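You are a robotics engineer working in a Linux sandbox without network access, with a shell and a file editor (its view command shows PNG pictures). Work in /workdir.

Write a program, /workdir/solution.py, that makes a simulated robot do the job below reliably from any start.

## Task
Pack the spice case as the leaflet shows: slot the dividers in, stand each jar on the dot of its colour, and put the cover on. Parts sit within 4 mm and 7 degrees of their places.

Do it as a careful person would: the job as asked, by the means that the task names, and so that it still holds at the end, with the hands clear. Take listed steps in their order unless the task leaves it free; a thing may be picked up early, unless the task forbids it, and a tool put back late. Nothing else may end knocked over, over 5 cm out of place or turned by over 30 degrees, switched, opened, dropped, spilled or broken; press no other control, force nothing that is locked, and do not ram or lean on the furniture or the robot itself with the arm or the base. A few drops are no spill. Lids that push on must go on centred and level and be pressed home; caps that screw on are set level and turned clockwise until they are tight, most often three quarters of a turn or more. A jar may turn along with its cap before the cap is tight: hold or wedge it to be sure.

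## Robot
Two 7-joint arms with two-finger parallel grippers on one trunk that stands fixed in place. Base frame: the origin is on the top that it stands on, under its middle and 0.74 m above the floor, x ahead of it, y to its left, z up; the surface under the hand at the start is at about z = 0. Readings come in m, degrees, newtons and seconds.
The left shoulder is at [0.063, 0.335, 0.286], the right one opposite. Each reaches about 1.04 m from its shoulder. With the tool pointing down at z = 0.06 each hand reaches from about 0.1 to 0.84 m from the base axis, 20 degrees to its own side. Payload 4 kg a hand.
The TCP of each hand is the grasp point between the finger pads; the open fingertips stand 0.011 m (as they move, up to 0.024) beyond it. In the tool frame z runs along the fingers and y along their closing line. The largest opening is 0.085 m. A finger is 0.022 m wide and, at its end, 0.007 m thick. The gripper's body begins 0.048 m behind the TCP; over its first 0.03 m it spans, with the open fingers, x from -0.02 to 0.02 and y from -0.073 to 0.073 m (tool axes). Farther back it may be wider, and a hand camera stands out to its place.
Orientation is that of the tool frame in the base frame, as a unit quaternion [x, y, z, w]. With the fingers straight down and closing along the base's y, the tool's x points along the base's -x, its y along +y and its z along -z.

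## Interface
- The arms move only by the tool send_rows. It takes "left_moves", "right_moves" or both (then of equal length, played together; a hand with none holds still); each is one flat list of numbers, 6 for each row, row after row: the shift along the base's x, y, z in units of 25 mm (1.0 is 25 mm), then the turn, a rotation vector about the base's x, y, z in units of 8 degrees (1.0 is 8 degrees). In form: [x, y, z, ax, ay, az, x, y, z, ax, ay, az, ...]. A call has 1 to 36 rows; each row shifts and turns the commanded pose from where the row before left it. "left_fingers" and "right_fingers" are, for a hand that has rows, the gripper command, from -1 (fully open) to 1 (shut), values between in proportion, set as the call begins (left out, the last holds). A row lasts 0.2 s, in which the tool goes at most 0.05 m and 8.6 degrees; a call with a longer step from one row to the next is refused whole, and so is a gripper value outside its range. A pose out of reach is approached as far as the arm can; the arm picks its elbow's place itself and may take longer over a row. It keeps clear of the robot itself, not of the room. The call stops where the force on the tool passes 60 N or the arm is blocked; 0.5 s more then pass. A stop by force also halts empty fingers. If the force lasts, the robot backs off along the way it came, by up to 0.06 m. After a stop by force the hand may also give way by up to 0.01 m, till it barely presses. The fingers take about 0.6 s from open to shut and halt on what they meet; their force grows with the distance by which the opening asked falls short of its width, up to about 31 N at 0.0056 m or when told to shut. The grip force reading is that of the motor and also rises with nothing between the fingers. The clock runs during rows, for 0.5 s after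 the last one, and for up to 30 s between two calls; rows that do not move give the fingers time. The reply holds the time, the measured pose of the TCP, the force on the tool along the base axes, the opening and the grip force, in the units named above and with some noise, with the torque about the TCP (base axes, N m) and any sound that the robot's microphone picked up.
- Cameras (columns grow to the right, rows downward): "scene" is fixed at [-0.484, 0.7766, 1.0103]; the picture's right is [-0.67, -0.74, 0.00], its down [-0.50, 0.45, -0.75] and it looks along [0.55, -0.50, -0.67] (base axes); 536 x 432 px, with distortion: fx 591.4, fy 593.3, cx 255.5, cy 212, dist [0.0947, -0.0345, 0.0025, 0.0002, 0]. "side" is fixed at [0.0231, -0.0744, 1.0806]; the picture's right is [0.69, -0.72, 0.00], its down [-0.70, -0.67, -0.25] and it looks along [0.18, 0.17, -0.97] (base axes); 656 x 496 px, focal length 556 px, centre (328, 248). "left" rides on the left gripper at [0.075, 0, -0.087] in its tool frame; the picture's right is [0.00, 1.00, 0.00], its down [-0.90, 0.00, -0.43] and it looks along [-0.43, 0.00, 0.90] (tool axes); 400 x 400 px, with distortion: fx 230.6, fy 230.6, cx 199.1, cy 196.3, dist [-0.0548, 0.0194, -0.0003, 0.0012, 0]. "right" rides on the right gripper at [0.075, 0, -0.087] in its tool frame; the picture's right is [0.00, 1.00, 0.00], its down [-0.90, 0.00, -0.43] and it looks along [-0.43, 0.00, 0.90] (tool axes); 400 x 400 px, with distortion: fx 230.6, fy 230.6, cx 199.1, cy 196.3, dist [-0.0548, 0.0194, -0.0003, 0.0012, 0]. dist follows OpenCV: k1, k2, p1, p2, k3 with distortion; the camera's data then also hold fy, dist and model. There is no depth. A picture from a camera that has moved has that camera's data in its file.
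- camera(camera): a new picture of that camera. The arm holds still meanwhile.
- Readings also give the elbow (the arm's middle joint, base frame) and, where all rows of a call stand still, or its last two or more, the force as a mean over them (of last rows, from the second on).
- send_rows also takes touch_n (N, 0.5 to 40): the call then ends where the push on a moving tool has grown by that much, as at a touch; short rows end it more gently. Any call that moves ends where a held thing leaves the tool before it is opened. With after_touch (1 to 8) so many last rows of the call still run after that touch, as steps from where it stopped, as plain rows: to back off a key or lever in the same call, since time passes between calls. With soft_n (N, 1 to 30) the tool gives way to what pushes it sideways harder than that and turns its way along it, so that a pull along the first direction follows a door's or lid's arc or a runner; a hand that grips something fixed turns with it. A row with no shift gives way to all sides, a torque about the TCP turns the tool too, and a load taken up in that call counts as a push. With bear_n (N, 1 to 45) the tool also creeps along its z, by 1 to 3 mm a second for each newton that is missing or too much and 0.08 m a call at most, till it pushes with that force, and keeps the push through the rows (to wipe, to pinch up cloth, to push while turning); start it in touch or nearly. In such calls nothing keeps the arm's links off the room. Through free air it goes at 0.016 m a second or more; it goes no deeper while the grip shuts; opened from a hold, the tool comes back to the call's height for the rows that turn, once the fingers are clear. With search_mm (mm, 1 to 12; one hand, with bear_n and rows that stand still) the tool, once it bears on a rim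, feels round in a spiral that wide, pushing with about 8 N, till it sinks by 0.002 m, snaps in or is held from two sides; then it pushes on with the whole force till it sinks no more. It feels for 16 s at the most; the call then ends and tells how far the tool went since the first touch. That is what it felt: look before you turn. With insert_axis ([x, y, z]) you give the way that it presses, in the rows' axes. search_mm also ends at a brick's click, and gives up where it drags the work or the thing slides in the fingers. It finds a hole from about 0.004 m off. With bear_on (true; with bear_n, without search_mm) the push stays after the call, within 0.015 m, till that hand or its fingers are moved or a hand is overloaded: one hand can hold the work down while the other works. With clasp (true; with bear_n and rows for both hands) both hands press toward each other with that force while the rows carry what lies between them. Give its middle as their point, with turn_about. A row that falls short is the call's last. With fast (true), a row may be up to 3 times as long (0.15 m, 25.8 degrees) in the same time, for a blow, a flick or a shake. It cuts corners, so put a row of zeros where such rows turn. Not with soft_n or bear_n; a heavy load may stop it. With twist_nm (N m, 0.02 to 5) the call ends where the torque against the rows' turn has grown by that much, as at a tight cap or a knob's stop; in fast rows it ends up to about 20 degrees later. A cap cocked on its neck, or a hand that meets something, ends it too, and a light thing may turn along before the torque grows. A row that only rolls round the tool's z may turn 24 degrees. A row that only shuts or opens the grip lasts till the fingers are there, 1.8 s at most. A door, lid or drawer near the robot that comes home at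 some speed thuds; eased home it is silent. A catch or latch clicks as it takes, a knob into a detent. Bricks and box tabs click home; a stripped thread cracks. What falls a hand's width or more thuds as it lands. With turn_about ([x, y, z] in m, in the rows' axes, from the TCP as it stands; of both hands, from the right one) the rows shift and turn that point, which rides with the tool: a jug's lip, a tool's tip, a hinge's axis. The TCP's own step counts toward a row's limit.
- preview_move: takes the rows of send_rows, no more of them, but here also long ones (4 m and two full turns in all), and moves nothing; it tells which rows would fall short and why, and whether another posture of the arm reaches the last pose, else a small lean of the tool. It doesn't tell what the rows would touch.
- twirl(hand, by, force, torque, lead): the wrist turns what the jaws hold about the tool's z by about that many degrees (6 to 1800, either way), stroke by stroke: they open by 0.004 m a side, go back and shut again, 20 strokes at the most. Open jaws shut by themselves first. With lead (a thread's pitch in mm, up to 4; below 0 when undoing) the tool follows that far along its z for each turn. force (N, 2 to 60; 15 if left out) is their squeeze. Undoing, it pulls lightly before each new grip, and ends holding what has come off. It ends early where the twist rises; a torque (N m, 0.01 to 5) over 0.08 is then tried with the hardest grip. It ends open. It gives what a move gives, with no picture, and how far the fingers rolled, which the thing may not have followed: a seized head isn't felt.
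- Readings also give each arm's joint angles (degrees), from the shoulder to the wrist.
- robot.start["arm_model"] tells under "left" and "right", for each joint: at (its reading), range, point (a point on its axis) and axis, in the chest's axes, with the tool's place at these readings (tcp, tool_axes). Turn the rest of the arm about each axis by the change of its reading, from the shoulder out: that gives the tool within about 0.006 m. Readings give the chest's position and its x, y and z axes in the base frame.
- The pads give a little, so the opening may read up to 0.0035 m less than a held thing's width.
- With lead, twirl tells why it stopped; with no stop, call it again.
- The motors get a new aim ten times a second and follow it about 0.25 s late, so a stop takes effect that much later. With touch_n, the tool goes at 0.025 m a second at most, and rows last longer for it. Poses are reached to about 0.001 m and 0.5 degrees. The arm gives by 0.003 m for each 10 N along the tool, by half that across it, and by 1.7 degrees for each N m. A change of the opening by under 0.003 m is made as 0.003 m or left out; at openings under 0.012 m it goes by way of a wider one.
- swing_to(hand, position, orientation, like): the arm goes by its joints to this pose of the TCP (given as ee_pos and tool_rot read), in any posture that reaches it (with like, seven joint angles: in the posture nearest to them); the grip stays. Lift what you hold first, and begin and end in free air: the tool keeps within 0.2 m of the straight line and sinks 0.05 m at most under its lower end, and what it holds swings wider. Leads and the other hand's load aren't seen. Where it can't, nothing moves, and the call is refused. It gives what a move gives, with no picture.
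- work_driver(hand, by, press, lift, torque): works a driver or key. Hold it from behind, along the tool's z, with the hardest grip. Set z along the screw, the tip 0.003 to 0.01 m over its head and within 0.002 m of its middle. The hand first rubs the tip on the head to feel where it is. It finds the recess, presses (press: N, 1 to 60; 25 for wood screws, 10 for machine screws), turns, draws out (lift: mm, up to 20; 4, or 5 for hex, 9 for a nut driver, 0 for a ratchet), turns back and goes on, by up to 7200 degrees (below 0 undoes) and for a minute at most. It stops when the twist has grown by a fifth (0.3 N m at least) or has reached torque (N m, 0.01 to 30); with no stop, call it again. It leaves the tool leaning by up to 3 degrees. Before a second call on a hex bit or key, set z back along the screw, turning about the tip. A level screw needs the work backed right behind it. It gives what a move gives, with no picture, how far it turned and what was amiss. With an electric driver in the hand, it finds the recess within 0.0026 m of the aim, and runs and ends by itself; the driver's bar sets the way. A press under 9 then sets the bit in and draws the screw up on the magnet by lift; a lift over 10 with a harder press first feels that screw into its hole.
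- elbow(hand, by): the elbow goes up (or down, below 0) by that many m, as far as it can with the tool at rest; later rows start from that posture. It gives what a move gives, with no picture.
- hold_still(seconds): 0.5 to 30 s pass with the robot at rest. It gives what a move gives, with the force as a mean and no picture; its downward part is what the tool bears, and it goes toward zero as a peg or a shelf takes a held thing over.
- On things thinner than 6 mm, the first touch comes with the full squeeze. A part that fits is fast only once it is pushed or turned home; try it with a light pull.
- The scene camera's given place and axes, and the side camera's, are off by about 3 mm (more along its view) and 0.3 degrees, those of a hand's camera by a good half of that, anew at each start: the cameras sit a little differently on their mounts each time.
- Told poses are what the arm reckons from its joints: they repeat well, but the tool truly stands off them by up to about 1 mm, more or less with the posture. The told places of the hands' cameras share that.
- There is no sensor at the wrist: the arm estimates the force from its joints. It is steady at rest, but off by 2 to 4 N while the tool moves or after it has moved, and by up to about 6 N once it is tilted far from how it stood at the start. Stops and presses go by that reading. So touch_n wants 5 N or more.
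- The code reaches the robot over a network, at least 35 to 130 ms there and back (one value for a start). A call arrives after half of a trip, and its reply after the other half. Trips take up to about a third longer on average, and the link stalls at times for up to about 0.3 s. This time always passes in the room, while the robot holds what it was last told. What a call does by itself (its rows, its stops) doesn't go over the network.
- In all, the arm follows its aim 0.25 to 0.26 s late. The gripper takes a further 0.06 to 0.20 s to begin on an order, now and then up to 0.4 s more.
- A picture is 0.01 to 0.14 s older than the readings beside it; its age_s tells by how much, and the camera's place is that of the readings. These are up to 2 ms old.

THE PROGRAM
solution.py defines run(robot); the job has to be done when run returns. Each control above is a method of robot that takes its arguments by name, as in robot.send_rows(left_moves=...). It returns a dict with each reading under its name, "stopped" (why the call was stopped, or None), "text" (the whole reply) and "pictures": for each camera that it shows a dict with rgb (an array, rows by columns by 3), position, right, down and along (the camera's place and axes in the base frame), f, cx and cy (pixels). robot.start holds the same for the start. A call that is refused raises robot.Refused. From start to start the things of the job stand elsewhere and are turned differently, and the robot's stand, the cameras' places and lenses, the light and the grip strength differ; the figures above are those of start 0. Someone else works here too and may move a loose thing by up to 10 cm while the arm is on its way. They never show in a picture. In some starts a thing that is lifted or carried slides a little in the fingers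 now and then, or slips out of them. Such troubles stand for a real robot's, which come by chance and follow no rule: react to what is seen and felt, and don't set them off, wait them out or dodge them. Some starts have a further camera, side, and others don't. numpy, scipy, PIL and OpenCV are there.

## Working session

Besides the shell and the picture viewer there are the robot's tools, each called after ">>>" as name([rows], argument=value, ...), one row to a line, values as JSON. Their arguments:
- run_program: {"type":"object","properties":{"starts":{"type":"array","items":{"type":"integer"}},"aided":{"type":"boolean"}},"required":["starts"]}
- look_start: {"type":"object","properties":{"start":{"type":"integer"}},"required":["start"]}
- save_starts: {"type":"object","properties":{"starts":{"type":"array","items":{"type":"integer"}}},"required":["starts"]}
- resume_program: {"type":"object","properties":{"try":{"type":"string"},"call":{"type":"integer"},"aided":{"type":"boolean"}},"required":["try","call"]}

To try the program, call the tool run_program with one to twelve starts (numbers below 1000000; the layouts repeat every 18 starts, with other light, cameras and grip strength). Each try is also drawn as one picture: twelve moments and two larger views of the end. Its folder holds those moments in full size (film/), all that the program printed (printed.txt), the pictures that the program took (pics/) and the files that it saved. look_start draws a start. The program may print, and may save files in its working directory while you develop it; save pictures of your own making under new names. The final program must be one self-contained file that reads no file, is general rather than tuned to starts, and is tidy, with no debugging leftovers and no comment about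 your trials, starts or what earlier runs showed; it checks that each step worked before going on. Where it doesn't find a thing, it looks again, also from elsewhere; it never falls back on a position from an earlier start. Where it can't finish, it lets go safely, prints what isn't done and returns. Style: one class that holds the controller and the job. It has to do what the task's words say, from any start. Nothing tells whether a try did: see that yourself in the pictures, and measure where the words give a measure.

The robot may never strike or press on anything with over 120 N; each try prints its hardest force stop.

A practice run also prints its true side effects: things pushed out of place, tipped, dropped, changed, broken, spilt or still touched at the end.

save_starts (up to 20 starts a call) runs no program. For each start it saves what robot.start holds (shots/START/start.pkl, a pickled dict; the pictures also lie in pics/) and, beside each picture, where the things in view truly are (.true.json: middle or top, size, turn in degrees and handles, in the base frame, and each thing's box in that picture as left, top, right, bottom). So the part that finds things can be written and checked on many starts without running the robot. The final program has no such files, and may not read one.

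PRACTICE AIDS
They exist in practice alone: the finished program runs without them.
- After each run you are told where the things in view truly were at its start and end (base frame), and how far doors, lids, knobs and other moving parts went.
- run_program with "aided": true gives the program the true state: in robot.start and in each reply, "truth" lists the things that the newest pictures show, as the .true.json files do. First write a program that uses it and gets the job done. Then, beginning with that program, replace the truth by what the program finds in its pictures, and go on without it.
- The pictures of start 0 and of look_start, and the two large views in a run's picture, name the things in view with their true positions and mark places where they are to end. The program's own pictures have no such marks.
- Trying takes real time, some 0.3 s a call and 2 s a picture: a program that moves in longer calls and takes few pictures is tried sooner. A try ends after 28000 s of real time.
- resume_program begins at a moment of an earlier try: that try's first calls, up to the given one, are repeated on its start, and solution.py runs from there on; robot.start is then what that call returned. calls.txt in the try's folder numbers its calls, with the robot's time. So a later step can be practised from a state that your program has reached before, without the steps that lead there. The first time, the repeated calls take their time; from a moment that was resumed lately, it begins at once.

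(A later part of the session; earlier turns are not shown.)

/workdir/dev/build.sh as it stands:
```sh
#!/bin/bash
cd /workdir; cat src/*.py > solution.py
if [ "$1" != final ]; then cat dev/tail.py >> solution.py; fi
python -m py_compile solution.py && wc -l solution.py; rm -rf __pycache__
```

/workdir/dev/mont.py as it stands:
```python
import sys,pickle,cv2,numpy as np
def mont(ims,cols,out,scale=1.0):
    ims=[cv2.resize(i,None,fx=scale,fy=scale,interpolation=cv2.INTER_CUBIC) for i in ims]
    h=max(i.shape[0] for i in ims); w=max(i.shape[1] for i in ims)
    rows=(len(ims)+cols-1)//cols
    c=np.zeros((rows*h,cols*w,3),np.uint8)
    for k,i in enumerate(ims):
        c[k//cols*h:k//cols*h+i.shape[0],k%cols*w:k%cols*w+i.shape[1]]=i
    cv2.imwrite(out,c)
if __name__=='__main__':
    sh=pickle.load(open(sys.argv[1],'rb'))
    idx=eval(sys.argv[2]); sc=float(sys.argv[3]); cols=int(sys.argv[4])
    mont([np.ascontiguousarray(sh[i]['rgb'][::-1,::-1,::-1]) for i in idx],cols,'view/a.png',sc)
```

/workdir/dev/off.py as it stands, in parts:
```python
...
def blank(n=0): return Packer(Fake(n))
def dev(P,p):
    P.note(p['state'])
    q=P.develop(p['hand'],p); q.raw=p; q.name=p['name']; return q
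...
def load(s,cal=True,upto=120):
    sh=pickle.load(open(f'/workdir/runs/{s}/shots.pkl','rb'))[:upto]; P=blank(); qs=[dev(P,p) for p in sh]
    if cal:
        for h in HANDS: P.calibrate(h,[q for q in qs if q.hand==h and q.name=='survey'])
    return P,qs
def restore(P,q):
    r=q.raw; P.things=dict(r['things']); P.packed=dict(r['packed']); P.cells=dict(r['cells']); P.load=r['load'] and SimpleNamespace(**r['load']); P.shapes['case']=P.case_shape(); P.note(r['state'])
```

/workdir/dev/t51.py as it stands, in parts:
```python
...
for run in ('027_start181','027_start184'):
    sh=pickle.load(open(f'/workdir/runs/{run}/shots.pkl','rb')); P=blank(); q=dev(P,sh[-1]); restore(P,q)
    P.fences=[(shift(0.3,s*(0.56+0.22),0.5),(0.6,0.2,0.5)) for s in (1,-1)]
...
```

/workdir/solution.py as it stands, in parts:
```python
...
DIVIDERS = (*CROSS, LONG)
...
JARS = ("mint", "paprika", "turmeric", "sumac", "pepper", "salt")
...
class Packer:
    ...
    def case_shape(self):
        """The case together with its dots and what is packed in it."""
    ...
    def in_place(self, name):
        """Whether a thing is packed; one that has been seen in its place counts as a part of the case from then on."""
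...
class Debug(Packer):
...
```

```bash
cd /workdir && sed -n 175,330p src/d_move.py; grep -n "def read_dots" -A28 src/c_find.py
```

```text
    def swing_to(self, hand, pose):
        try:
            self.note(self.robot.swing_to(hand=hand, position=pose[:3, 3].tolist(), like=POSTURE,
                                          orientation=Rotation.from_matrix(pose[:3, :3]).as_quat().tolist()))
        except self.robot.Refused:
            self.note(self.robot.elbow(hand=hand, by=0.2))

    def holds(self, hand):
        return self.load is not None and self.load.hand == hand

    # ------------------------------------------------------------------ looking

    def look(self, hand):
        return self.develop(hand, self.robot.camera(camera=hand)["pictures"][hand])

    @staticmethod
    def view_pose(target, distance, bearing, slope):
        """The tool pose whose camera sees a target from a distance, along a bearing, at a slope from the vertical."""
        eye = shift(*target) @ turn(z=bearing) @ turn(y=-slope) @ shift(z=distance)
        return eye @ turn(y=12) @ DOWN @ shift(*-CAMERA_MOUNT[:3, 3])

    def go_to_view(self, hand, points, distances, slopes, bearing_cost, keep_off=()):
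        """Takes the hand to the handiest pose over the table from which its camera sees most of the points."""
        options = list(itertools.product(distances, range(0, 360, 15), slopes))
        poses = np.array([self.view_pose(points.mean(0), *option) for option in options])
        arms = self.arm_solids(OTHER[hand])
        room = self.clearance(poses, self.hand_balls(OPEN), self.obstacles() + arms + list(keep_off))
        beyond = np.abs((poses @ shift(z=-0.15))[:, 0, 3] - 0.33) - max(abs(points[:, 0].mean() - 0.33), 0.3)
        costs = self.strain(hand, poses) + excess(beyond, 0.03)
        costs += np.where(room > 0.03, excess(0.05 - room, 0.02), np.inf)
        for i in np.flatnonzero(np.isfinite(costs)):
            distance, bearing, slope = options[i]
            eye = (poses[i] @ CAMERA_MOUNT)[:3, 3]
            costs[i] += (3 * self.hidden(eye, points, self.obstacles() + arms, -0.003).mean() + bearing_cost(bearing)
                         + 10 * distance + abs(slope - slopes[0]) / 30 + abs(wrap(bearing + SIDE[hand] * 90)) / 180)
        failed = []
        for i in np.argsort(costs)[:np.isfinite(costs).sum()]:
            if len(failed) < 12 and not any(near(poses[i], pose, 0.08, 22) for pose in failed):
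                path = self.way(hand, poses[i])
                if path and self.in_reach(hand, path):
                    return self.follow(hand, path)
                failed.append(poses[i])
        return False

    def look_round(self, target, distance, count):
        """Pictures of a point from different sides, taken by a free hand."""
        hand = OTHER[self.load.hand] if self.load else min(HANDS, key=lambda h: norm(self.shoulder[h] - target))
        self.park(OTHER[hand])
        pictures = []

        def sameness(bearing):
            return sum(excess(80 - abs(wrap(bearing - heading(self.eye(p)[:3, 2]))), 40) for p in pictures)

        for _ in range(count):
            if self.go_to_view(hand, np.array(circle(0.02, 0.045, *target[:2], 6)), [distance], (30, 15, 45), sameness):
                pictures.append(self.look(hand))
        return pictures

    def look_over_table(self):
        """Pictures of the whole table, taken by the free hands."""
        self.overview = []
        for hand in HANDS:
            self.park(hand)
        for hand in HANDS:
            if not self.holds(hand):
                self.overview += [self.look(hand) for view in SURVEY[hand] if self.travel(hand, self.view_pose(*view))]
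                self.park(hand)

    def review(self, place, lost=None):
        """Looks over the table and closely at a place; finds anew a lost thing and whatever else has moved."""
        self.things.pop(lost, None)
        self.look_over_table()
        pictures = self.look_round(place, 0.32, 3) + self.overview
        for name in sorted(THINGS, key=lambda name: name == lost != "case"):
            if name in self.packed or self.load and name == self.load.name:
                continue
            guess = self.refine(name, self.things[name], pictures) if name in self.things else None
            if guess and guess.quality > 0.56 and (guess.likely or name == "rack"):
                self.things[name], self.sources[name] = guess.pose, pictures
            elif name == lost:
                self.find(name, pictures, np.repeat(place[:2], 2) + (-0.2, 0.2, -0.2, 0.2)) or self.find(name, pictures)
            elif not guess or guess.seen > 40:
                self.find(name, pictures)
        for name in CROSS:
            if name in self.packed and "case" in self.things and not self.load:
                self.check_square(name, pictures)

    def check_square(self, name, pictures):
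        """Measures how far a packed cross divider has been knocked askew."""
        place = self.places(name)[0]
        del self.packed[name]
        self.shapes["case"] = self.case_shape()
        guesses = [self.fit([self.guess(name, place @ turn(z=z), (0.0007, 0.0007, 0.0005, 0.5, 0.5, 3), place)],
                            pictures, self.others())[0] for z in range(-16, 17, 8)]
        best = max(guesses, key=lambda guess: guess.quality)
        self.skew[name] = rotvec(inv(place) @ best.pose)[2] if best.quality > 0.5 else 0
        self.packed[name] = inv(self.things["case"]) @ place @ turn(z=self.skew[name])
        self.shapes["case"] = self.case_shape()

    def search(self, name):
        """Looks for a thing closely, all over the table, if it is missing."""
        spots = [slot[:2, 3] for slot in self.slots(name)[:1]]
        spots += itertools.product((0.18, 0.5), (-0.45, -0.15, 0.15, 0.45))
        for x, y in spots:
            if name not in self.things and (pictures := self.look_round(np.array([x, y, 0]), 0.34, 2)):
                self.find(name, pictures, (x - 0.25, x + 0.25, y - 0.25, y + 0.25))
        if name not in self.things:
            raise RuntimeError(f"the {name} is nowhere to be seen")

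    def survey(self):
        """Calibrates the hand cameras, finds the things and reads the colours of the case's dots."""
        for hand in HANDS:
            x, y, z = self.tool[hand][:3, 3]
            self.fingers(hand, OPEN)
            aside = SIDE[hand] * np.clip(SIDE[hand] * y, 0.25, 0.35)
            self.follow(hand, [shift(0.36 - x, aside - y, 0.33 - z) @ self.tool[hand]])
        for hand in HANDS:
            self.swing_to(hand, HOME[hand])
        self.look_over_table()
        self.first_overview = self.overview
        for hand in HANDS:
            self.calibrate(hand, [picture for picture in self.overview if picture.hand == hand])
        for name in THINGS:
            self.find(name, self.overview)
        self.fences = [self.fence(side) for side in SIDE.values()]
        self.search("leaflet")
        self.search("case")
        if not (self.read_dots(self.sources["case"])
                or self.read_dots(self.look_round(middle(self.things["case"]), 0.3, 3))):
            raise RuntimeError("the colours of the dots cannot be read")

    def fence(self, side):
        """A solid that begins just past the table's edge on one side."""
        ys = np.arange(0.46, 0.8, 0.005)
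        points = np.array([[(x, side * y, 0) for x in np.arange(0.15, 0.6, 0.01)] for y in ys])
        covered = self.gap(points, self.solids(self.things)) < 0.001
        table = np.maximum(self.evidence(self.overview, "ground", points), covered)
        edge = ys[np.argmax(np.cumsum(table.mean(1) - 0.4))]
        return shift(0.3, side * (edge + 0.22), 0.5), (0.6, 0.2, 0.5)

    def read_dots(self, pictures):
        """Gives each jar the cell whose dot has its colour; tells whether the colours were plain to see."""
        case, walls = self.things["case"], self.solids({"case": self.things["case"]})
        scores = np.zeros((len(JARS), len(CELLS)))
        for j, cell in enumerate(CELLS):
            points = apply(case, circle(0.009, FLOOR, *cell, 6))
            views = [p for p in pictures if not self.hidden(self.eye(p)[:3, 3], points, walls, -0.001).any()]
            if views:
                scores[:, j] = [self.evidence(views, jar, points[None]).mean() for jar in JARS]
        jars, cells = linear_sum_assignment(-scores)
        self.cells = {JARS[i]: CELLS[j] for i, j in zip(jars, cells)}
        self.shapes["case"] = self.case_shape()
        return np.sort(scores[jars, cells])[1] > 0.3
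```

```bash
cd /workdir && cat > dev/mkres.py <<'EOF'
# usage: mkres.py RUN... ; writes dev/resume.py (debug-only hook restoring the state of the last shot)
from off import *
out=[]
for run in sys.argv[1:]:
    sh=pickle.load(open(f'/workdir/runs/{run}/shots.pkl','rb')); P=blank(); q=dev(P,sh[-1]); restore(P,q)
    for n in (*DIVIDERS,*JARS): P.in_place(n)
    out.append(dict(cells=P.cells,packed={k:v.round(5).tolist() for k,v in P.packed.items()},things={k:v.round(5).tolist() for k,v in P.things.items()}))
open('/workdir/dev/resume.py','w').write('\nRESUME = '+repr(out)+'''
def _dots(self, pictures):
    st = min(RESUME, key=lambda s: norm(np.array(s["things"]["case"])[:3, 3] - self.things["case"][:3, 3]))
    self.cells = st["cells"]; self.packed = {k: np.array(v) for k, v in st["packed"].items()}
    self.things = {k: np.array(v) for k, v in st["things"].items()}
    for k in self.things: self.sources[k] = self.overview
    self.shapes["case"] = self.case_shape()
    return True
Debug.read_dots = _dots
''')
EOF
cd dev && OMP_NUM_THREADS=1 timeout 200 python mkres.py 027_start181 027_start184 && cd .. && dev/build.sh && cat dev/resume.py >> solution.py && python -m py_compile solution.py; rm -rf __pycache__
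```

```text
1949 solution.py
```

>>> resume_program(try="027_start184", call=536, aided=true)

```text
start 184: the program ran to its end; ended at 1316 s after 173 calls; force stops 0; side effects: none; picture: runs/030_start184/film.png
truly, at the start (base frame, m): spice case middle [0.36, -0.1, 0.025], turned -95.0 degrees; long divider middle [0.308, 0.217, 0.031], turned -87.0 degrees; cross divider middle [0.235, 0.282, 0.031], turned -87.0 degrees; cross divider middle [0.241, 0.146, 0.031], turned -87.0 degrees; turmeric jar middle [0.298, -0.483, 0.044], turned 24.0 degrees; paprika jar middle [0.196, -0.401, 0.044], turned -11.0 degrees; mint jar middle [0.438, -0.564, 0.039], turned -135.0 degrees; salt jar middle [0.118, -0.176, 0.035], turned 131.0 degrees; pepper jar middle [0.342, -0.304, 0.044], turned 176.0 degrees; sumac jar middle [0.583, -0.376, 0.035], turned 48.0 degrees; spice case cover middle [0.487, 0.263, 0.046], turned 4.0 degrees; spice case leaflet middle [0.605, -0.08, 0.133], turned -90.0 degrees; jar board middle [0.332, -0.389, 0.005], turned -97.0 degrees; divider board middle [0.343, 0.219, 0.013], turned -87.0 degrees
truly, at the end (base frame, m): spice case middle [0.361, -0.1, 0.025], turned -95.0 degrees; long divider middle [0.36, -0.101, 0.026], turned -95.0 degrees; cross divider middle [0.358, -0.129, 0.026], turned 175.0 degrees; cross divider middle [0.364, -0.072, 0.026], turned -6.0 degrees; turmeric jar middle [0.394, -0.046, 0.039], turned 94.0 degrees; paprika jar middle [0.389, -0.103, 0.039], turned 29.0 degrees; mint jar middle [0.386, -0.158, 0.039], turned 160.0 degrees; salt jar middle [0.338, -0.041, 0.039], turned 156.0 degrees; pepper jar middle [0.332, -0.098, 0.039], turned -46.0 degrees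; sumac jar middle [0.326, -0.154, 0.039], turned -137.0 degrees; spice case cover middle [0.362, -0.1, 0.065], turned -96.0 degrees; teal t-shirt middle [0.364, 0.504, 0.04], its own corners (two of the hem, then the upper outer ends) [[0.424, 0.53, 0.005], [0.373, 0.483, 0.005], [0.257, 0.516, 0.005], [0.339, 0.544, 0.005]], the middle of its top edge [0.348, 0.523, 0.083], 17% lying open; jar board middle [0.332, -0.389, 0.005], turned -97.0 degrees; clothes basket middle [0.345, 0.492, 0.045], turned -90.0 degrees; divider board middle [0.342, 0.219, 0.013], turned -87.0 degrees; spice case leaflet middle [0.605, -0.08, 0.133], turned -90.0 degrees
The case is packed.
```

>>> resume_program(try="027_start181", call=466, aided=true)

```text
start 181: the program ran to its end; ended at 1139 s after 170 calls; force stops 0; side effects: none; picture: runs/031_start181/film.png
truly, at the start (base frame, m): spice case middle [0.347, -0.073, 0.025], turned -119.0 degrees; long divider middle [0.306, 0.225, 0.031], turned -91.0 degrees; cross divider middle [0.238, 0.294, 0.031], turned -91.0 degrees; cross divider middle [0.235, 0.158, 0.031], turned -91.0 degrees; turmeric jar middle [0.139, -0.151, 0.035], turned 105.0 degrees; paprika jar middle [0.27, -0.314, 0.044], turned 51.0 degrees; mint jar middle [0.374, -0.571, 0.035], turned 136.0 degrees; salt jar middle [0.161, -0.518, 0.035], turned -169.0 degrees; pepper jar middle [0.345, -0.467, 0.044], turned -12.0 degrees; sumac jar middle [0.154, -0.448, 0.025], turned 96.0 degrees; spice case cover middle [0.454, 0.234, 0.047], turned -175.0 degrees; spice case leaflet middle [0.605, -0.08, 0.133], turned -90.0 degrees; divider board middle [0.341, 0.224, 0.013], turned -91.0 degrees; jar board middle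 [0.345, -0.37, 0.005], turned -90.0 degrees
truly, at the end (base frame, m): spice case middle [0.347, -0.073, 0.025], turned -119.0 degrees; long divider middle [0.347, -0.073, 0.026], turned -119.0 degrees; cross divider middle [0.332, -0.098, 0.026], turned -29.0 degrees; turmeric jar middle [0.399, -0.038, 0.039], turned 76.0 degrees; paprika jar middle [0.371, -0.087, 0.039], turned 97.0 degrees; mint jar middle [0.343, -0.136, 0.039], turned -170.0 degrees; salt jar middle [0.349, -0.01, 0.039], turned -94.0 degrees; pepper jar middle [0.323, -0.059, 0.039], turned -108.0 degrees; sumac jar middle [0.295, -0.109, 0.039], turned -77.0 degrees; spice case cover middle [0.347, -0.074, 0.065], turned 61.0 degrees; jar board middle [0.345, -0.37, 0.005], turned -90.0 degrees; teal t-shirt middle [0.363, 0.504, 0.04], its own corners (two of the hem, then the upper outer ends) [[0.424, 0.53, 0.005], [0.373, 0.483, 0.005], [0.257, 0.516, 0.005], [0.339, 0.544, 0.005]], the middle of its top edge [0.348, 0.523, 0.083], 17% lying open; clothes basket middle [0.345, 0.492, 0.045], turned -90.0 degrees; divider board middle [0.34, 0.224, 0.013], turned -91.0 degrees; spice case leaflet middle [0.605, -0.08, 0.133], turned -90.0 degrees
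The case is packed.
```

```bash
cd /workdir && for r in 030_start184 031_start181; do echo $r; grep -E "PLAN|take|SETDOWN|HANDOVER|handover|stop:|SOUND|SLIP|lower|END|REVIEW" runs/$r/log.txt | cut -c1-170; done
```

```text
030_start184
 31 1042 NO PLAN sumac 24
 31 1042 NO PLAN sumac False
 32 1042 PLAN sumac right cost 1.19 lean 0/0 roll 6/9 w 0.070 goal [ 0.39 -0.28  0.03] 12.9s
 44 1090   take True width 0.07 [3.9, 33.1, -29.9, 140.9, 59.3, 18.7, -54.7]
 45 1092 SETDOWN sumac
 51 1100   stop: stopped in row 5 (right hand): the force on the tool changed by as much as was asked; the commanded pose now l touch 7
 54 1104 REVIEW None [ 0.4  -0.3   0.03]
 89 1166 NO PLAN sumac 24
 90 1166 PLAN sumac right cost 0.74 lean 0/0 roll -83/-83 w 0.050 goal False 9.0s
100 1192   take True width 0.0488 [-18.7, 35.7, -32.7, 125.7, 39.9, 28.9, -121.7]
101 1194 HANDOVER sumac
118 1219   take True width 0.0356 [19.6, 11.7, 6.1, 128.5, -59.1, 54.9, 15.9]
123 1233   handover True
132 1246   lower 0 7 OK
139 1254 PLAN cover left cost 1.52 lean 4/10 roll 14/-44 w 0.006 goal [ 0.36 -0.1   0.03] 0.4s
151 1271   take True width 0.006 [21.6, 31.5, 16.8, 112.2, -14.2, 33.8, -0.1]
165 1295   lower 0 7 OK
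173 1316 END ['long divider', 'turmeric', 'paprika', 'mint', 'salt', 'pepper', 'first cross divider', 'second cross divider', 'sumac', 'cover'] real 379 cpu 110 MB 355 pi
031_start181
 29  874 NO PLAN sumac 24
 29  874 NO PLAN sumac False
 30  874 PLAN sumac right cost 11.07 lean 40/40 roll 179/146 w 0.070 goal [ 0.17 -0.04  0.03] 15.4s
 41  924   take True width 0.07 [-26.6, 48.2, -22.0, 136.8, 20.5, 40.2, 154.9]
 42  926 SETDOWN sumac
 48  936   stop: stopped in row 9 (right hand): the force on the tool changed by as much as was asked; the commanded pose now l touch 7
 51  940 REVIEW None [ 0.17 -0.07  0.03]
 85 1008 NO PLAN sumac 24
 86 1008 PLAN sumac right cost 0.69 lean 1/1 roll 31/31 w 0.050 goal False 9.7s
 98 1038   take True width 0.0487 [56.7, 31.3, -15.5, 134.3, 29.0, 16.9, 2.2]
 99 1040 HANDOVER sumac
116 1064   take True width 0.0356 [9.4, 12.8, -6.1, 127.5, -57.5, 52.6, 13.9]
120 1071   handover True
131 1085   lower 0 7 OK
138 1093 PLAN cover left cost 1.62 lean 0/0 roll 19/-64 w 0.006 goal [ 0.35 -0.07  0.03] 0.3s
150 1109   take True width 0.0059 [24.5, 31.0, 15.1, 113.0, -12.7, 37.4, -6.2]
163 1125   lower 0 7 OK
170 1138 END ['long divider', 'paprika', 'turmeric', 'mint', 'salt', 'pepper', 'first cross divider', 'second cross divider', 'sumac', 'cover'] real 362 cpu 93 MB 357 pic
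```

View /workdir/runs/031_start181/film.png

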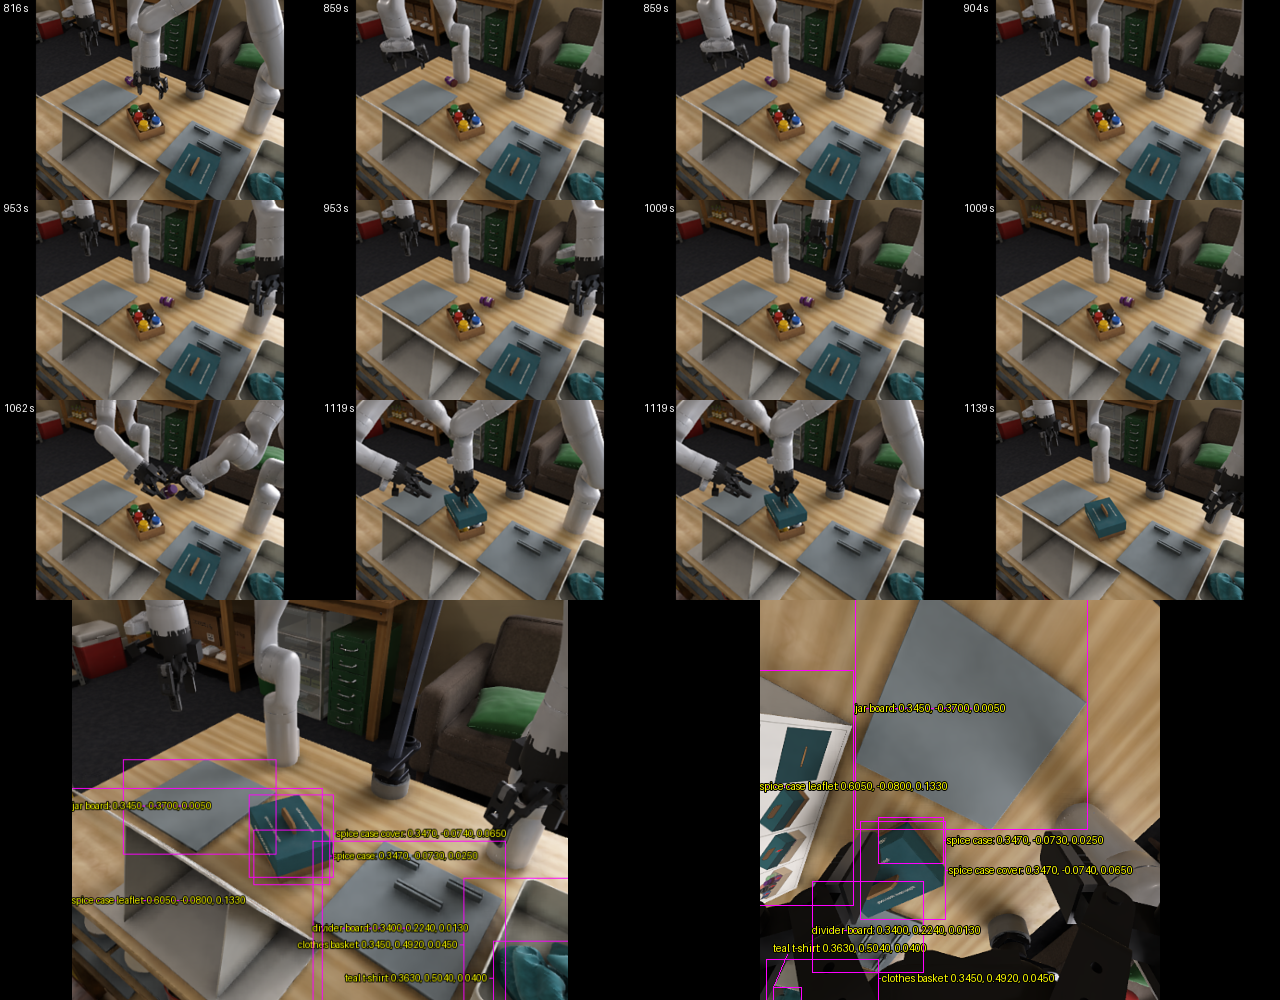

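```bash
cd /workdir && rm -rf src_v8 && cp -r src src_v8 && sed -i 's/^INJECT = .*/INJECT = ("second cross divider", "paprika", "turmeric", "salt")/' dev/tail.py && dev/build.sh
```

```text
1949 solution.py
```

>>> run_program(starts=[198,201,205,207,210,215], aided=true)

```text
start 198: the program ran to its end; ended at 1140 s after 609 calls; force stops 0; side effects: none; picture: runs/032_start198/film.png
truly, at the start (base frame, m): spice case middle [0.323, 0.063, 0.025], turned 121.0 degrees; long divider middle [0.307, 0.373, 0.031], turned -90.0 degrees; cross divider middle [0.237, 0.44, 0.031], turned -90.0 degrees; cross divider middle [0.238, 0.304, 0.031], turned -90.0 degrees; turmeric jar middle [0.184, -0.273, 0.04], turned 110.0 degrees; paprika jar middle [0.399, -0.159, 0.044], turned 17.0 degrees; mint jar middle [0.111, -0.008, 0.035], turned -18.0 degrees; salt jar middle [0.45, -0.242, 0.044], turned -73.0 degrees; pepper jar middle [0.24, -0.15, 0.044], turned 3.0 degrees; sumac jar middle [0.32, -0.121, 0.044], turned -180.0 degrees; spice case cover middle [0.472, 0.391, 0.047], turned 0.0 degrees; spice case leaflet middle [0.605, 0.07, 0.133], turned -90.0 degrees; jar board middle [0.345, -0.22, 0.005], turned -90.0 degrees; divider board middle [0.342, 0.373, 0.013], turned -90.0 degrees; teal t-shirt middle [0.363, 0.654, 0.04], its own corners (two of the hem, then the upper outer ends) [[0.424, 0.68, 0.005], [0.373, 0.633, 0.005], [0.257, 0.666, 0.005], [0.339, 0.694, 0.005]], the middle of its top edge [0.348, 0.673, 0.083], 17% lying open; clothes basket middle [0.345, 0.642, 0.045], turned -90.0 degrees
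truly, at the end (base frame, m): spice case middle [0.322, 0.063, 0.025], turned 121.0 degrees; long divider middle [0.323, 0.063, 0.026], turned 121.0 degrees; cross divider middle [0.308, 0.087, 0.026], turned -149.0 degrees; cross divider middle [0.337, 0.038, 0.026], turned -146.0 degrees; turmeric jar middle [0.327, -0.001, 0.039], turned 112.0 degrees; paprika jar middle [0.298, 0.049, 0.039], turned 27.0 degrees; mint jar middle [0.269, 0.096, 0.039], turned -17.0 degrees; salt jar middle [0.373, 0.03, 0.039], turned -44.0 degrees; pepper jar middle [0.347, 0.077, 0.039], turned 39.0 degrees; sumac jar middle [0.317, 0.126, 0.039], turned -164.0 degrees; spice case cover middle [0.322, 0.063, 0.065], turned -59.0 degrees; divider board middle [0.341, 0.373, 0.013], turned -90.0 degrees; jar board middle [0.345, -0.22, 0.005], turned -90.0 degrees; teal t-shirt middle [0.363, 0.654, 0.04], its own corners (two of the hem, then the upper outer ends) [[0.424, 0.68, 0.005], [0.373, 0.633, 0.005], [0.257, 0.666, 0.005], [0.339, 0.694, 0.005]], the middle of its top edge [0.348, 0.673, 0.083], 17% lying open; clothes basket middle [0.345, 0.642, 0.045], turned -90.0 degrees; spice case leaflet middle [0.605, 0.07, 0.133], turned -90.0 degrees
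The case is packed.

start 201: the program ran to its end; ended at 1351 s after 727 calls; force stops 0; side effects: none; picture: runs/032_start201/film.png
truly, at the start (base frame, m): spice case middle [0.335, -0.084, 0.025], turned 166.0 degrees; long divider middle [0.31, 0.21, 0.031], turned -90.0 degrees; cross divider middle [0.24, 0.278, 0.031], turned -90.0 degrees; cross divider middle [0.24, 0.142, 0.031], turned -90.0 degrees; turmeric jar middle [0.291, -0.533, 0.04], turned -35.0 degrees; paprika jar middle [0.269, -0.26, 0.044], turned -86.0 degrees; mint jar middle [0.06, -0.15, 0.035], turned -23.0 degrees; salt jar middle [0.471, -0.452, 0.044], turned -102.0 degrees; pepper jar middle [0.34, -0.286, 0.044], turned 110.0 degrees; sumac jar middle [0.218, -0.382, 0.044], turned -143.0 degrees; spice case cover middle [0.462, 0.28, 0.047], turned 13.0 degrees; spice case leaflet middle [0.605, -0.08, 0.133], turned -90.0 degrees; jar board middle [0.341, -0.377, 0.005], turned -88.0 degrees; divider board middle [0.345, 0.21, 0.013], turned -90.0 degrees
truly, at the end (base frame, m): spice case middle [0.336, -0.082, 0.025], turned 166.0 degrees; long divider middle [0.337, -0.082, 0.026], turned 166.0 degrees; cross divider middle [0.364, -0.089, 0.026], turned -104.0 degrees; cross divider middle [0.309, -0.075, 0.026], turned -104.0 degrees; turmeric jar middle [0.386, -0.123, 0.039], turned 168.0 degrees; paprika jar middle [0.329, -0.109, 0.039], turned -16.0 degrees; mint jar middle [0.274, -0.095, 0.039], turned 7.0 degrees; salt jar middle [0.399, -0.069, 0.039], turned -35.0 degrees; pepper jar middle [0.344, -0.054, 0.039], turned 153.0 degrees; sumac jar middle [0.288, -0.04, 0.039], turned -67.0 degrees; spice case cover middle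 [0.337, -0.082, 0.065], turned -14.0 degrees; jar board middle [0.341, -0.377, 0.005], turned -88.0 degrees; teal t-shirt middle [0.364, 0.504, 0.04], its own corners (two of the hem, then the upper outer ends) [[0.424, 0.53, 0.005], [0.373, 0.483, 0.005], [0.257, 0.516, 0.005], [0.339, 0.544, 0.005]], the middle of its top edge [0.348, 0.523, 0.083], 17% lying open; clothes basket middle [0.345, 0.492, 0.045], turned -90.0 degrees; divider board middle [0.344, 0.21, 0.013], turned -90.0 degrees; spice case leaflet middle [0.605, -0.08, 0.133], turned -90.0 degrees
The case is packed.

start 205: the program ran to its end; ended at 1174 s after 648 calls; force stops 0; side effects: sack truck was pushed out of place; picture: runs/032_start205/film.png
truly, at the start (base frame, m): spice case middle [0.371, 0.054, 0.025], turned 86.0 degrees; long divider middle [0.305, 0.315, 0.031], turned -95.0 degrees; cross divider middle [0.242, 0.389, 0.031], turned -95.0 degrees; cross divider middle [0.23, 0.254, 0.031], turned -95.0 degrees; turmeric jar middle [0.417, -0.157, 0.044], turned 91.0 degrees; paprika jar middle [0.196, -0.04, 0.035], turned 170.0 degrees; mint jar middle [0.253, -0.226, 0.044], turned -22.0 degrees; salt jar middle [0.557, -0.443, 0.035], turned 73.0 degrees; pepper jar middle [0.188, -0.304, 0.04], turned 107.0 degrees; sumac jar middle [0.258, -0.475, 0.035], turned 77.0 degrees; spice case cover middle [0.453, 0.328, 0.047], turned 170.0 degrees; spice case leaflet middle [0.605, 0.02, 0.133], turned -90.0 degrees; divider board middle [0.34, 0.312, 0.013], turned -95.0 degrees; jar board middle [0.345, -0.27, 0.005], turned -90.0 degrees
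truly, at the end (base frame, m): spice case middle [0.373, 0.057, 0.025], turned 86.0 degrees; long divider middle [0.372, 0.058, 0.026], turned -94.0 degrees; cross divider middle [0.371, 0.03, 0.026], turned 176.0 degrees; cross divider middle [0.374, 0.087, 0.026], turned -3.0 degrees; turmeric jar middle [0.34, 0.002, 0.039], turned -165.0 degrees; paprika jar middle [0.344, 0.063, 0.039], turned 166.0 degrees; mint jar middle [0.347, 0.117, 0.039], turned 19.0 degrees; salt jar middle [0.397, -0.001, 0.039], turned -157.0 degrees; pepper jar middle [0.401, 0.057, 0.039], turned 59.0 degrees; sumac jar middle [0.405, 0.112, 0.039], turned 132.0 degrees; spice case cover middle [0.372, 0.056, 0.065], turned 86.0 degrees; divider board middle [0.339, 0.312, 0.013], turned -95.0 degrees; jar board middle [0.345, -0.27, 0.005], turned -90.0 degrees; teal t-shirt middle [0.364, 0.604, 0.04], its own corners (two of the hem, then the upper outer ends) [[0.424, 0.63, 0.005], [0.373, 0.583, 0.005], [0.257, 0.616, 0.005], [0.339, 0.644, 0.005]], the middle of its top edge [0.348, 0.623, 0.083], 17% lying open; clothes basket middle [0.345, 0.592, 0.045], turned -90.0 degrees
The case is packed.

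start 207: the program ran to its end; ended at 1205 s after 648 calls; force stops 0; side effects: none; picture: runs/032_start207/film.png
truly, at the start (base frame, m): spice case middle [0.336, -0.085, 0.025], turned 27.0 degrees; long divider middle [0.31, 0.21, 0.031], turned -90.0 degrees; cross divider middle [0.24, 0.278, 0.031], turned -90.0 degrees; cross divider middle [0.24, 0.142, 0.031], turned -90.0 degrees; turmeric jar middle [0.217, -0.576, 0.035], turned -23.0 degrees; paprika jar middle [0.43, -0.32, 0.044], turned -24.0 degrees; mint jar middle [0.351, -0.27, 0.044], turned 123.0 degrees; salt jar middle [0.48, -0.524, 0.04], turned -20.0 degrees; pepper jar middle [0.039, -0.177, 0.035], turned 162.0 degrees; sumac jar middle [0.154, -0.475, 0.025], turned 84.0 degrees; spice case cover middle [0.428, 0.278, 0.047], turned -175.0 degrees; spice case leaflet middle [0.604, -0.056, 0.133], turned -89.0 degrees; jar board middle [0.345, -0.37, 0.005], turned -90.0 degrees; divider board middle [0.345, 0.21, 0.013], turned -90.0 degrees
truly, at the end (base frame, m): spice case middle [0.336, -0.085, 0.025], turned 26.0 degrees; long divider middle [0.337, -0.085, 0.026], turned -154.0 degrees; cross divider middle [0.362, -0.072, 0.026], turned -64.0 degrees; cross divider middle [0.311, -0.097, 0.026], turned -63.0 degrees; turmeric jar middle [0.273, -0.086, 0.039], turned 106.0 degrees; paprika jar middle [0.325, -0.057, 0.039], turned 18.0 degrees; mint jar middle [0.374, -0.034, 0.039], turned 164.0 degrees; salt jar middle [0.299, -0.137, 0.039], turned 57.0 degrees; pepper jar middle [0.349, -0.112, 0.039], turned 84.0 degrees; sumac jar middle [0.4, -0.084, 0.039], turned -9.0 degrees; spice case cover middle [0.337, -0.085, 0.065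], turned -154.0 degrees; jar board middle [0.345, -0.37, 0.005], turned -90.0 degrees; teal t-shirt middle [0.364, 0.504, 0.04], its own corners (two of the hem, then the upper outer ends) [[0.424, 0.53, 0.005], [0.373, 0.483, 0.005], [0.257, 0.516, 0.005], [0.339, 0.544, 0.005]], the middle of its top edge [0.348, 0.523, 0.083], 17% lying open; clothes basket middle [0.345, 0.492, 0.045], turned -90.0 degrees; divider board middle [0.345, 0.21, 0.013], turned -90.0 degrees; spice case leaflet middle [0.604, -0.056, 0.133], turned -89.0 degrees
The case is packed.

start 210: the program ran to its end; ended at 1017 s after 517 calls; force stops 0; side effects: none; picture: runs/032_start210/film.png
truly, at the start (base frame, m): spice case middle [0.303, 0.034, 0.025], turned 5.0 degrees; long divider middle [0.316, 0.317, 0.031], turned -90.0 degrees; cross divider middle [0.246, 0.385, 0.031], turned -90.0 degrees; cross divider middle [0.246, 0.249, 0.031], turned -90.0 degrees; turmeric jar middle [0.47, -0.425, 0.04], turned 176.0 degrees; paprika jar middle [0.219, -0.482, 0.035], turned 54.0 degrees; mint jar middle [0.401, -0.11, 0.039], turned -3.0 degrees; salt jar middle [0.28, -0.246, 0.044], turned 22.0 degrees; pepper jar middle [0.262, -0.101, 0.035], turned 91.0 degrees; sumac jar middle [0.087, -0.065, 0.035], turned -7.0 degrees; spice case cover middle [0.466, 0.367, 0.047], turned 0.0 degrees; spice case leaflet middle [0.605, 0.02, 0.133], turned -90.0 degrees; divider board middle [0.351, 0.317, 0.013], turned -90.0 degrees; jar board middle [0.345, -0.27, 0.005], turned -90.0 degrees
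truly, at the end (base frame, m): spice case middle [0.303, 0.033, 0.025], turned 5.0 degrees; long divider middle [0.304, 0.032, 0.026], turned -175.0 degrees; cross divider middle [0.276, 0.03, 0.026], turned 95.0 degrees; cross divider middle [0.332, 0.035, 0.026], turned -85.0 degrees; turmeric jar middle [0.244, 0.056, 0.039], turned -82.0 degrees; paprika jar middle [0.303, 0.06, 0.039], turned -167.0 degrees; mint jar middle [0.357, 0.065, 0.039], turned 32.0 degrees; salt jar middle [0.249, -0.001, 0.039], turned 71.0 degrees; pepper jar middle [0.306, 0.006, 0.039], turned 95.0 degrees; sumac jar middle [0.362, 0.008, 0.039], turned -61.0 degrees; spice case cover middle [0.304, 0.032, 0.065], turned 5.0 degrees; divider board middle [0.351, 0.317, 0.013], turned -90.0 degrees; jar board middle [0.345, -0.27, 0.005], turned -90.0 degrees; teal t-shirt middle [0.364, 0.604, 0.04], its own corners (two of the hem, then the upper outer ends) [[0.424, 0.63, 0.005], [0.373, 0.583, 0.005], [0.257, 0.616, 0.005], [0.339, 0.644, 0.005]], the middle of its top edge [0.348, 0.623, 0.083], 17% lying open; clothes basket middle [0.345, 0.592, 0.045], turned -90.0 degrees
The case is packed.

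start 215: the program ran to its end; ended at 1032 s after 577 calls; force stops 0; side effects: none; picture: runs/032_start215/film.png
truly, at the start (base frame, m): spice case middle [0.306, -0.009, 0.025], turned -95.0 degrees; long divider middle [0.307, 0.312, 0.031], turned -88.0 degrees; cross divider middle [0.235, 0.378, 0.031], turned -88.0 degrees; cross divider middle [0.239, 0.242, 0.031], turned -88.0 degrees; turmeric jar middle [0.187, -0.135, 0.04], turned -87.0 degrees; paprika jar middle [0.405, -0.28, 0.044], turned 30.0 degrees; mint jar middle [0.153, -0.334, 0.041], turned 122.0 degrees; salt jar middle [0.345, -0.419, 0.044], turned 35.0 degrees; pepper jar middle [0.286, -0.182, 0.044], turned 74.0 degrees; sumac jar middle [0.357, -0.158, 0.044], turned -84.0 degrees; spice case cover middle [0.408, 0.342, 0.047], turned -89.0 degrees; divider board middle [0.342, 0.313, 0.013], turned -88.0 degrees; spice case leaflet middle [0.604, 0.044, 0.133], turned -89.0 degrees; jar board middle [0.308, -0.29, 0.005], turned -91.0 degrees
truly, at the end (base frame, m): spice case middle [0.306, -0.008, 0.025], turned -94.0 degrees; long divider middle [0.306, -0.008, 0.026], turned -94.0 degrees; cross divider middle [0.303, -0.036, 0.026], turned 176.0 degrees; cross divider middle [0.308, 0.021, 0.026], turned 175.0 degrees; turmeric jar middle [0.338, 0.047, 0.039], turned 121.0 degrees; paprika jar middle [0.334, -0.01, 0.039], turned 69.0 degrees; mint jar middle [0.33, -0.066, 0.039], turned 61.0 degrees; salt jar middle [0.281, 0.052, 0.039], turned 91.0 degrees; pepper jar middle [0.277, -0.005, 0.039], turned 70.0 degrees; sumac jar middle [0.273, -0.062, 0.039], turned -88.0 degrees; spice case cover middle [0.307, -0.008, 0.065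], turned -95.0 degrees; divider board middle [0.341, 0.313, 0.013], turned -88.0 degrees; jar board middle [0.308, -0.29, 0.005], turned -91.0 degrees; teal t-shirt middle [0.363, 0.604, 0.04], its own corners (two of the hem, then the upper outer ends) [[0.424, 0.63, 0.005], [0.373, 0.583, 0.005], [0.257, 0.616, 0.005], [0.339, 0.644, 0.005]], the middle of its top edge [0.348, 0.623, 0.083], 17% lying open; clothes basket middle [0.345, 0.592, 0.045], turned -90.0 degrees
The case is packed.
```

View /workdir/runs/032_start205/film.png

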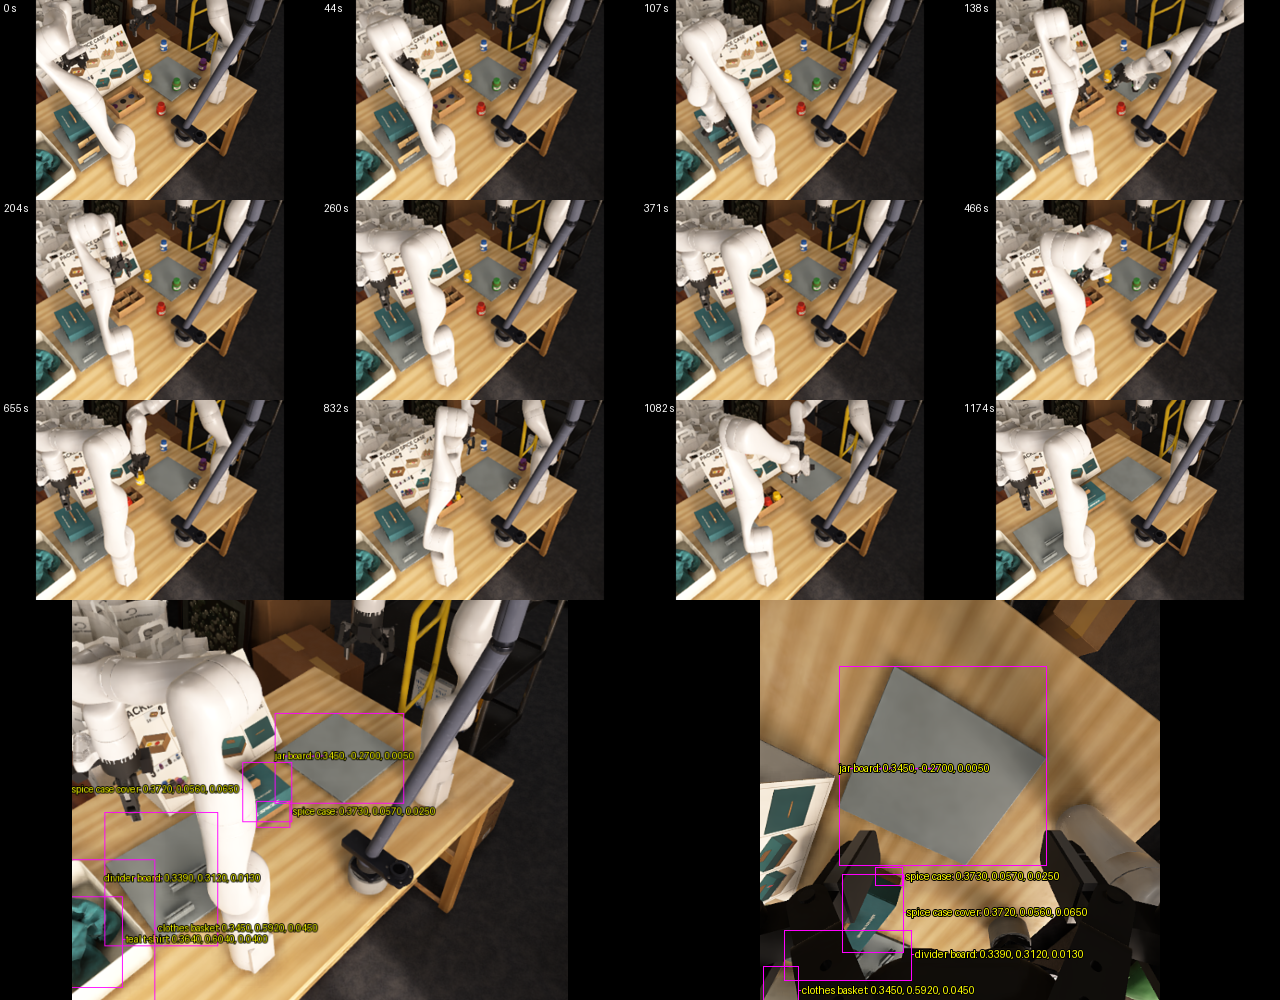

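```bash
cd /workdir; ls runs/032_start205 runs/032_start205/film; grep -E "fence|PLAN|SETDOWN|HANDOVER|handover|stop:|SOUND|SLIP|INJECT|END|REVIEW|TRAVEL|REFUSED|swing|DRAG" runs/032_start205/log.txt | cut -c1-175; grep -il "sack" -r shots/*/pics/*.true.json | head -20
```

```text
runs/032_start205:
calls.txt
film
film.png
log.txt
pics
printed.txt
shots.pkl
solution.py

runs/032_start205/film:
00_0s.png
01_44s.png
02_107s.png
03_138s.png
04_204s.png
05_260s.png
06_371s.png
07_466s.png
08_655s.png
09_832s.png
10_1082s.png
11_1174s.png
  5   16   swing left [-40.5, 3.3, -57.3, 100.6, 2.8, 77.7, 162.7] [-38.9, -0.1, -32.5, 108.1, 0.1, 72.1, -53.3]
  6   28   swing right [-48.8, 4.9, -67.5, 100.4, 4.7, 77.7, 160.4] [-38.9, 0.0, -32.4, 108.0, 0.1, 72.2, -53.6]
  7   30   swing left [-38.9, -0.1, -32.5, 108.1, 0.1, 72.1, -53.3] [-38.9, -0.1, -32.5, 108.1, 0.1, 72.1, -53.3]
  8   32   swing right [-38.9, 0.0, -32.4, 108.0, 0.1, 72.2, -53.6] [-38.9, 0.0, -32.4, 108.0, 0.1, 72.2, -53.6]
 31   73   swing right [-57.3, 0.0, -50.6, 107.9, 0.4, 71.8, -53.4] [-57.2, 0.6, -50.7, 107.6, 0.5, 72.2, -53.5]
 31   73 fence 0.795
 31   73 fence -0.55
 32  101   swing right [-57.2, 0.6, -50.7, 107.6, 0.5, 72.2, -53.5] [-57.2, 0.6, -50.6, 107.6, 0.5, 72.2, -53.5]
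 33  101 PLAN long divider left cost 2.20 lean 12/12 roll 74/119 w 0.003 goal [0.37 0.05 0.  ] 11.6s
 67  154   swing right [-55.5, 0.8, -49.2, 107.5, 0.7, 72.3, -53.9] [-55.4, 0.8, -49.2, 107.6, 0.7, 72.3, -53.9]
 68  157   swing right [-55.4, 0.8, -49.2, 107.6, 0.7, 72.3, -53.9] [-55.4, 0.4, -49.1, 107.8, 0.7, 71.9, -53.9]
 69  157 PLAN first cross divider left cost 2.02 lean 18/18 roll 42/32 w 0.003 goal [0.37 0.02 0.  ] 1.6s
102  201   swing right [-54.0, 0.0, -47.1, 108.0, 0.0, 71.7, -53.0] [-53.9, 0.0, -47.1, 108.0, 0.1, 71.7, -53.1]
103  204   swing right [-53.9, 0.0, -47.1, 108.0, 0.1, 71.7, -53.1] [-53.9, 0.0, -47.1, 108.0, 0.1, 71.7, -53.1]
104  204 PLAN second cross divider left cost 2.24 lean 18/18 roll -43/27 w 0.003 goal [0.37 0.08 0.  ] 2.0s
118  226 INJECT second cross divider 17 17 [0.4  0.08 0.11]
120  228   TRAVEL FAILED left [0.4  0.08 0.11] [0.4  0.08 0.11] [17.8, 42.3, -20.8, 90.2, 5.1, 65.1, -33.9]
120  228 SLIPPED second cross divider [0.4  0.08 0.11]
123  234 REVIEW second cross divider [0.37 0.08 0.09]
125  239   swing right [-53.9, 0.0, -47.1, 108.0, 0.1, 71.7, -53.1] [-53.8, 0.0, -47.1, 108.0, 0.1, 71.7, -53.1]
148  280   swing right [-58.2, 0.0, -51.4, 107.9, 0.2, 71.7, -53.3] [-58.2, 0.4, -51.3, 107.8, 0.1, 72.0, -53.2]
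149  283   swing right [-58.2, 0.4, -51.3, 107.8, 0.1, 72.0, -53.2] [-58.1, 0.3, -51.2, 107.8, 0.1, 72.1, -53.1]
159  309   swing right [-58.1, 0.3, -51.2, 107.7, 0.1, 72.1, -53.1] [-58.0, 0.4, -51.1, 107.8, 0.1, 72.0, -53.2]
160  309 PLAN second cross divider left cost 1.01 lean 0/0 roll 36/37 w 0.003 goal [0.37 0.07 0.  ] 5.6s
195  355   swing right [-54.2, 0.5, -47.6, 107.6, 0.3, 72.3, -53.4] [-54.1, 0.5, -47.6, 107.6, 0.4, 72.3, -53.4]
197  371 PLAN paprika right cost 0.68 lean 0/0 roll -51/-58 w 0.036 goal [0.34 0.06 0.  ] 10.8s
211  392 INJECT paprika 10 10 [0.34 0.06 0.13]
213  395   TRAVEL FAILED right [0.34 0.06 0.13] [0.34 0.06 0.13] [23.9, 44.8, -51.2, 92.7, 38.5, 61.9, -74.9]
213  395 SLIPPED paprika [0.34 0.06 0.13]
216  401 REVIEW paprika [0.34 0.06 0.09]
218  406   swing right [-48.0, 0.2, -41.2, 107.8, 0.2, 72.2, -53.3] [-47.9, 0.1, -41.3, 107.9, 0.2, 72.1, -53.4]
230  430   swing left [42.3, -3.3, 47.0, 110.3, 2.3, 71.9, -56.2] [10.7, -1.6, 16.6, 109.6, 0.3, 71.9, -54.2]
242  451   swing right [-61.2, 0.2, -54.2, 107.9, 0.2, 71.5, -53.1] [-60.9, 0.4, -54.5, 107.8, 0.7, 71.8, -53.7]
243  454   swing right [-60.9, 0.4, -54.5, 107.8, 0.7, 71.8, -53.7] [-60.9, 0.4, -54.5, 107.8, 0.7, 71.8, -53.7]
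253  480   swing right [-60.9, 0.4, -54.4, 107.8, 0.7, 71.8, -53.7] [-60.9, 0.4, -54.4, 107.8, 0.7, 71.8, -53.7]
260  498 REVIEW second cross divider [0.37 0.07 0.03]
262  503   swing right [-60.8, 0.4, -54.4, 107.8, 0.7, 71.8, -53.7] [-60.8, 0.4, -54.4, 107.8, 0.7, 71.8, -53.7]
274  527   swing left [39.9, -2.9, 45.0, 110.0, 1.9, 72.1, -55.6] [-1.6, -1.1, 4.7, 109.1, -0.1, 72.1, -53.6]
286  548   swing right [-56.7, 0.2, -50.3, 107.9, 0.5, 71.7, -53.8] [-56.8, 0.2, -50.2, 108.0, 0.4, 71.8, -53.5]
287  550   swing right [-56.8, 0.2, -50.2, 108.0, 0.4, 71.8, -53.5] [-56.8, 0.2, -50.2, 108.0, 0.4, 71.8, -53.5]
298  589 PLAN mint right cost 0.71 lean 12/12 roll -47/-42 w 0.036 goal [0.35 0.12 0.  ] 17.0s
318  619   stop: stopped in row 18 (right hand): the force on the tool changed by as much as was asked; the commanded pose now  touch 7
327  627 PLAN turmeric right cost 0.89 lean 0/0 roll -27/-24 w 0.036 goal [0.34 0.   0.  ] 9.7s
341  655 INJECT turmeric 6 9 [ 0.36 -0.05  0.18]
343  657   TRAVEL FAILED right [0.34 0.   0.16] [ 0.36 -0.05  0.18] [8.0, 31.8, -50.7, 102.7, 28.1, 59.2, -71.9]
343  657 SLIPPED turmeric [ 0.36 -0.05  0.18]
346  663 REVIEW turmeric [ 0.36 -0.05  0.13]
348  668   swing right [-40.5, -0.1, -33.7, 108.1, 0.0, 72.2, -53.4] [-40.3, 0.1, -33.9, 108.0, 0.1, 72.2, -53.7]
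371  710   swing right [-55.9, -0.1, -48.8, 108.1, 0.0, 71.7, -53.2] [-55.9, 0.0, -48.8, 108.0, 0.0, 71.7, -53.2]
380  722 NO PLAN turmeric 24
381  722 PLAN turmeric right cost 0.80 lean 1/1 roll 66/66 w 0.050 goal False 21.1s
394  769 HANDOVER turmeric
428  816   swing right [-84.6, 17.2, -95.0, 107.5, 17.5, 74.7, -75.3] [-27.7, -0.5, -21.1, 108.4, -0.3, 72.1, -53.6]
428  816   handover True
447  848   swing left [34.3, -2.6, 39.2, 109.9, 1.7, 72.2, -55.8] [6.9, -1.3, 12.8, 109.3, 0.3, 72.2, -54.3]
448  848 PLAN sumac right cost 0.90 lean 0/0 roll 5/-26 w 0.036 goal [0.4  0.11 0.  ] 8.5s
479  889 PLAN salt right cost 1.05 lean 0/0 roll -33/-34 w 0.036 goal [ 0.4 -0.   0. ] 3.6s
493  914 INJECT salt 8 17 [ 0.49 -0.25  0.18]
495  916   TRAVEL FAILED right [ 0.4  -0.    0.16] [ 0.49 -0.25  0.18] [-7.2, 27.5, -24.8, 99.0, 13.6, 56.9, -43.8]
495  916 SLIPPED salt [ 0.49 -0.25  0.18]
498  923 REVIEW salt [ 0.49 -0.25  0.13]
511  948   swing left [37.8, -2.7, 42.8, 109.9, 1.8, 72.3, -55.6] [-5.1, -1.2, 0.8, 109.1, 0.3, 72.0, -54.2]
532  978 PLAN pepper right cost 2.52 lean 20/36 roll -7/-64 w 0.036 goal [0.4  0.06 0.  ] 9.1s
562 1034 NO PLAN salt 24
563 1034 PLAN salt right cost 1.22 lean 10/10 roll -10/-10 w 0.050 goal False 7.1s
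575 1057 HANDOVER salt
596 1093   handover True
614 1114 PLAN cover left cost 1.61 lean 0/0 roll -9/-52 w 0.006 goal [0.37 0.06 0.03] 0.2s
648 1174 END ['long divider', 'paprika', 'mint', 'turmeric', 'sumac', 'first cross divider', 'second cross divider', 'pepper', 'salt', 'cover'] real 1244 cpu 198 MB 548 pics 1
```

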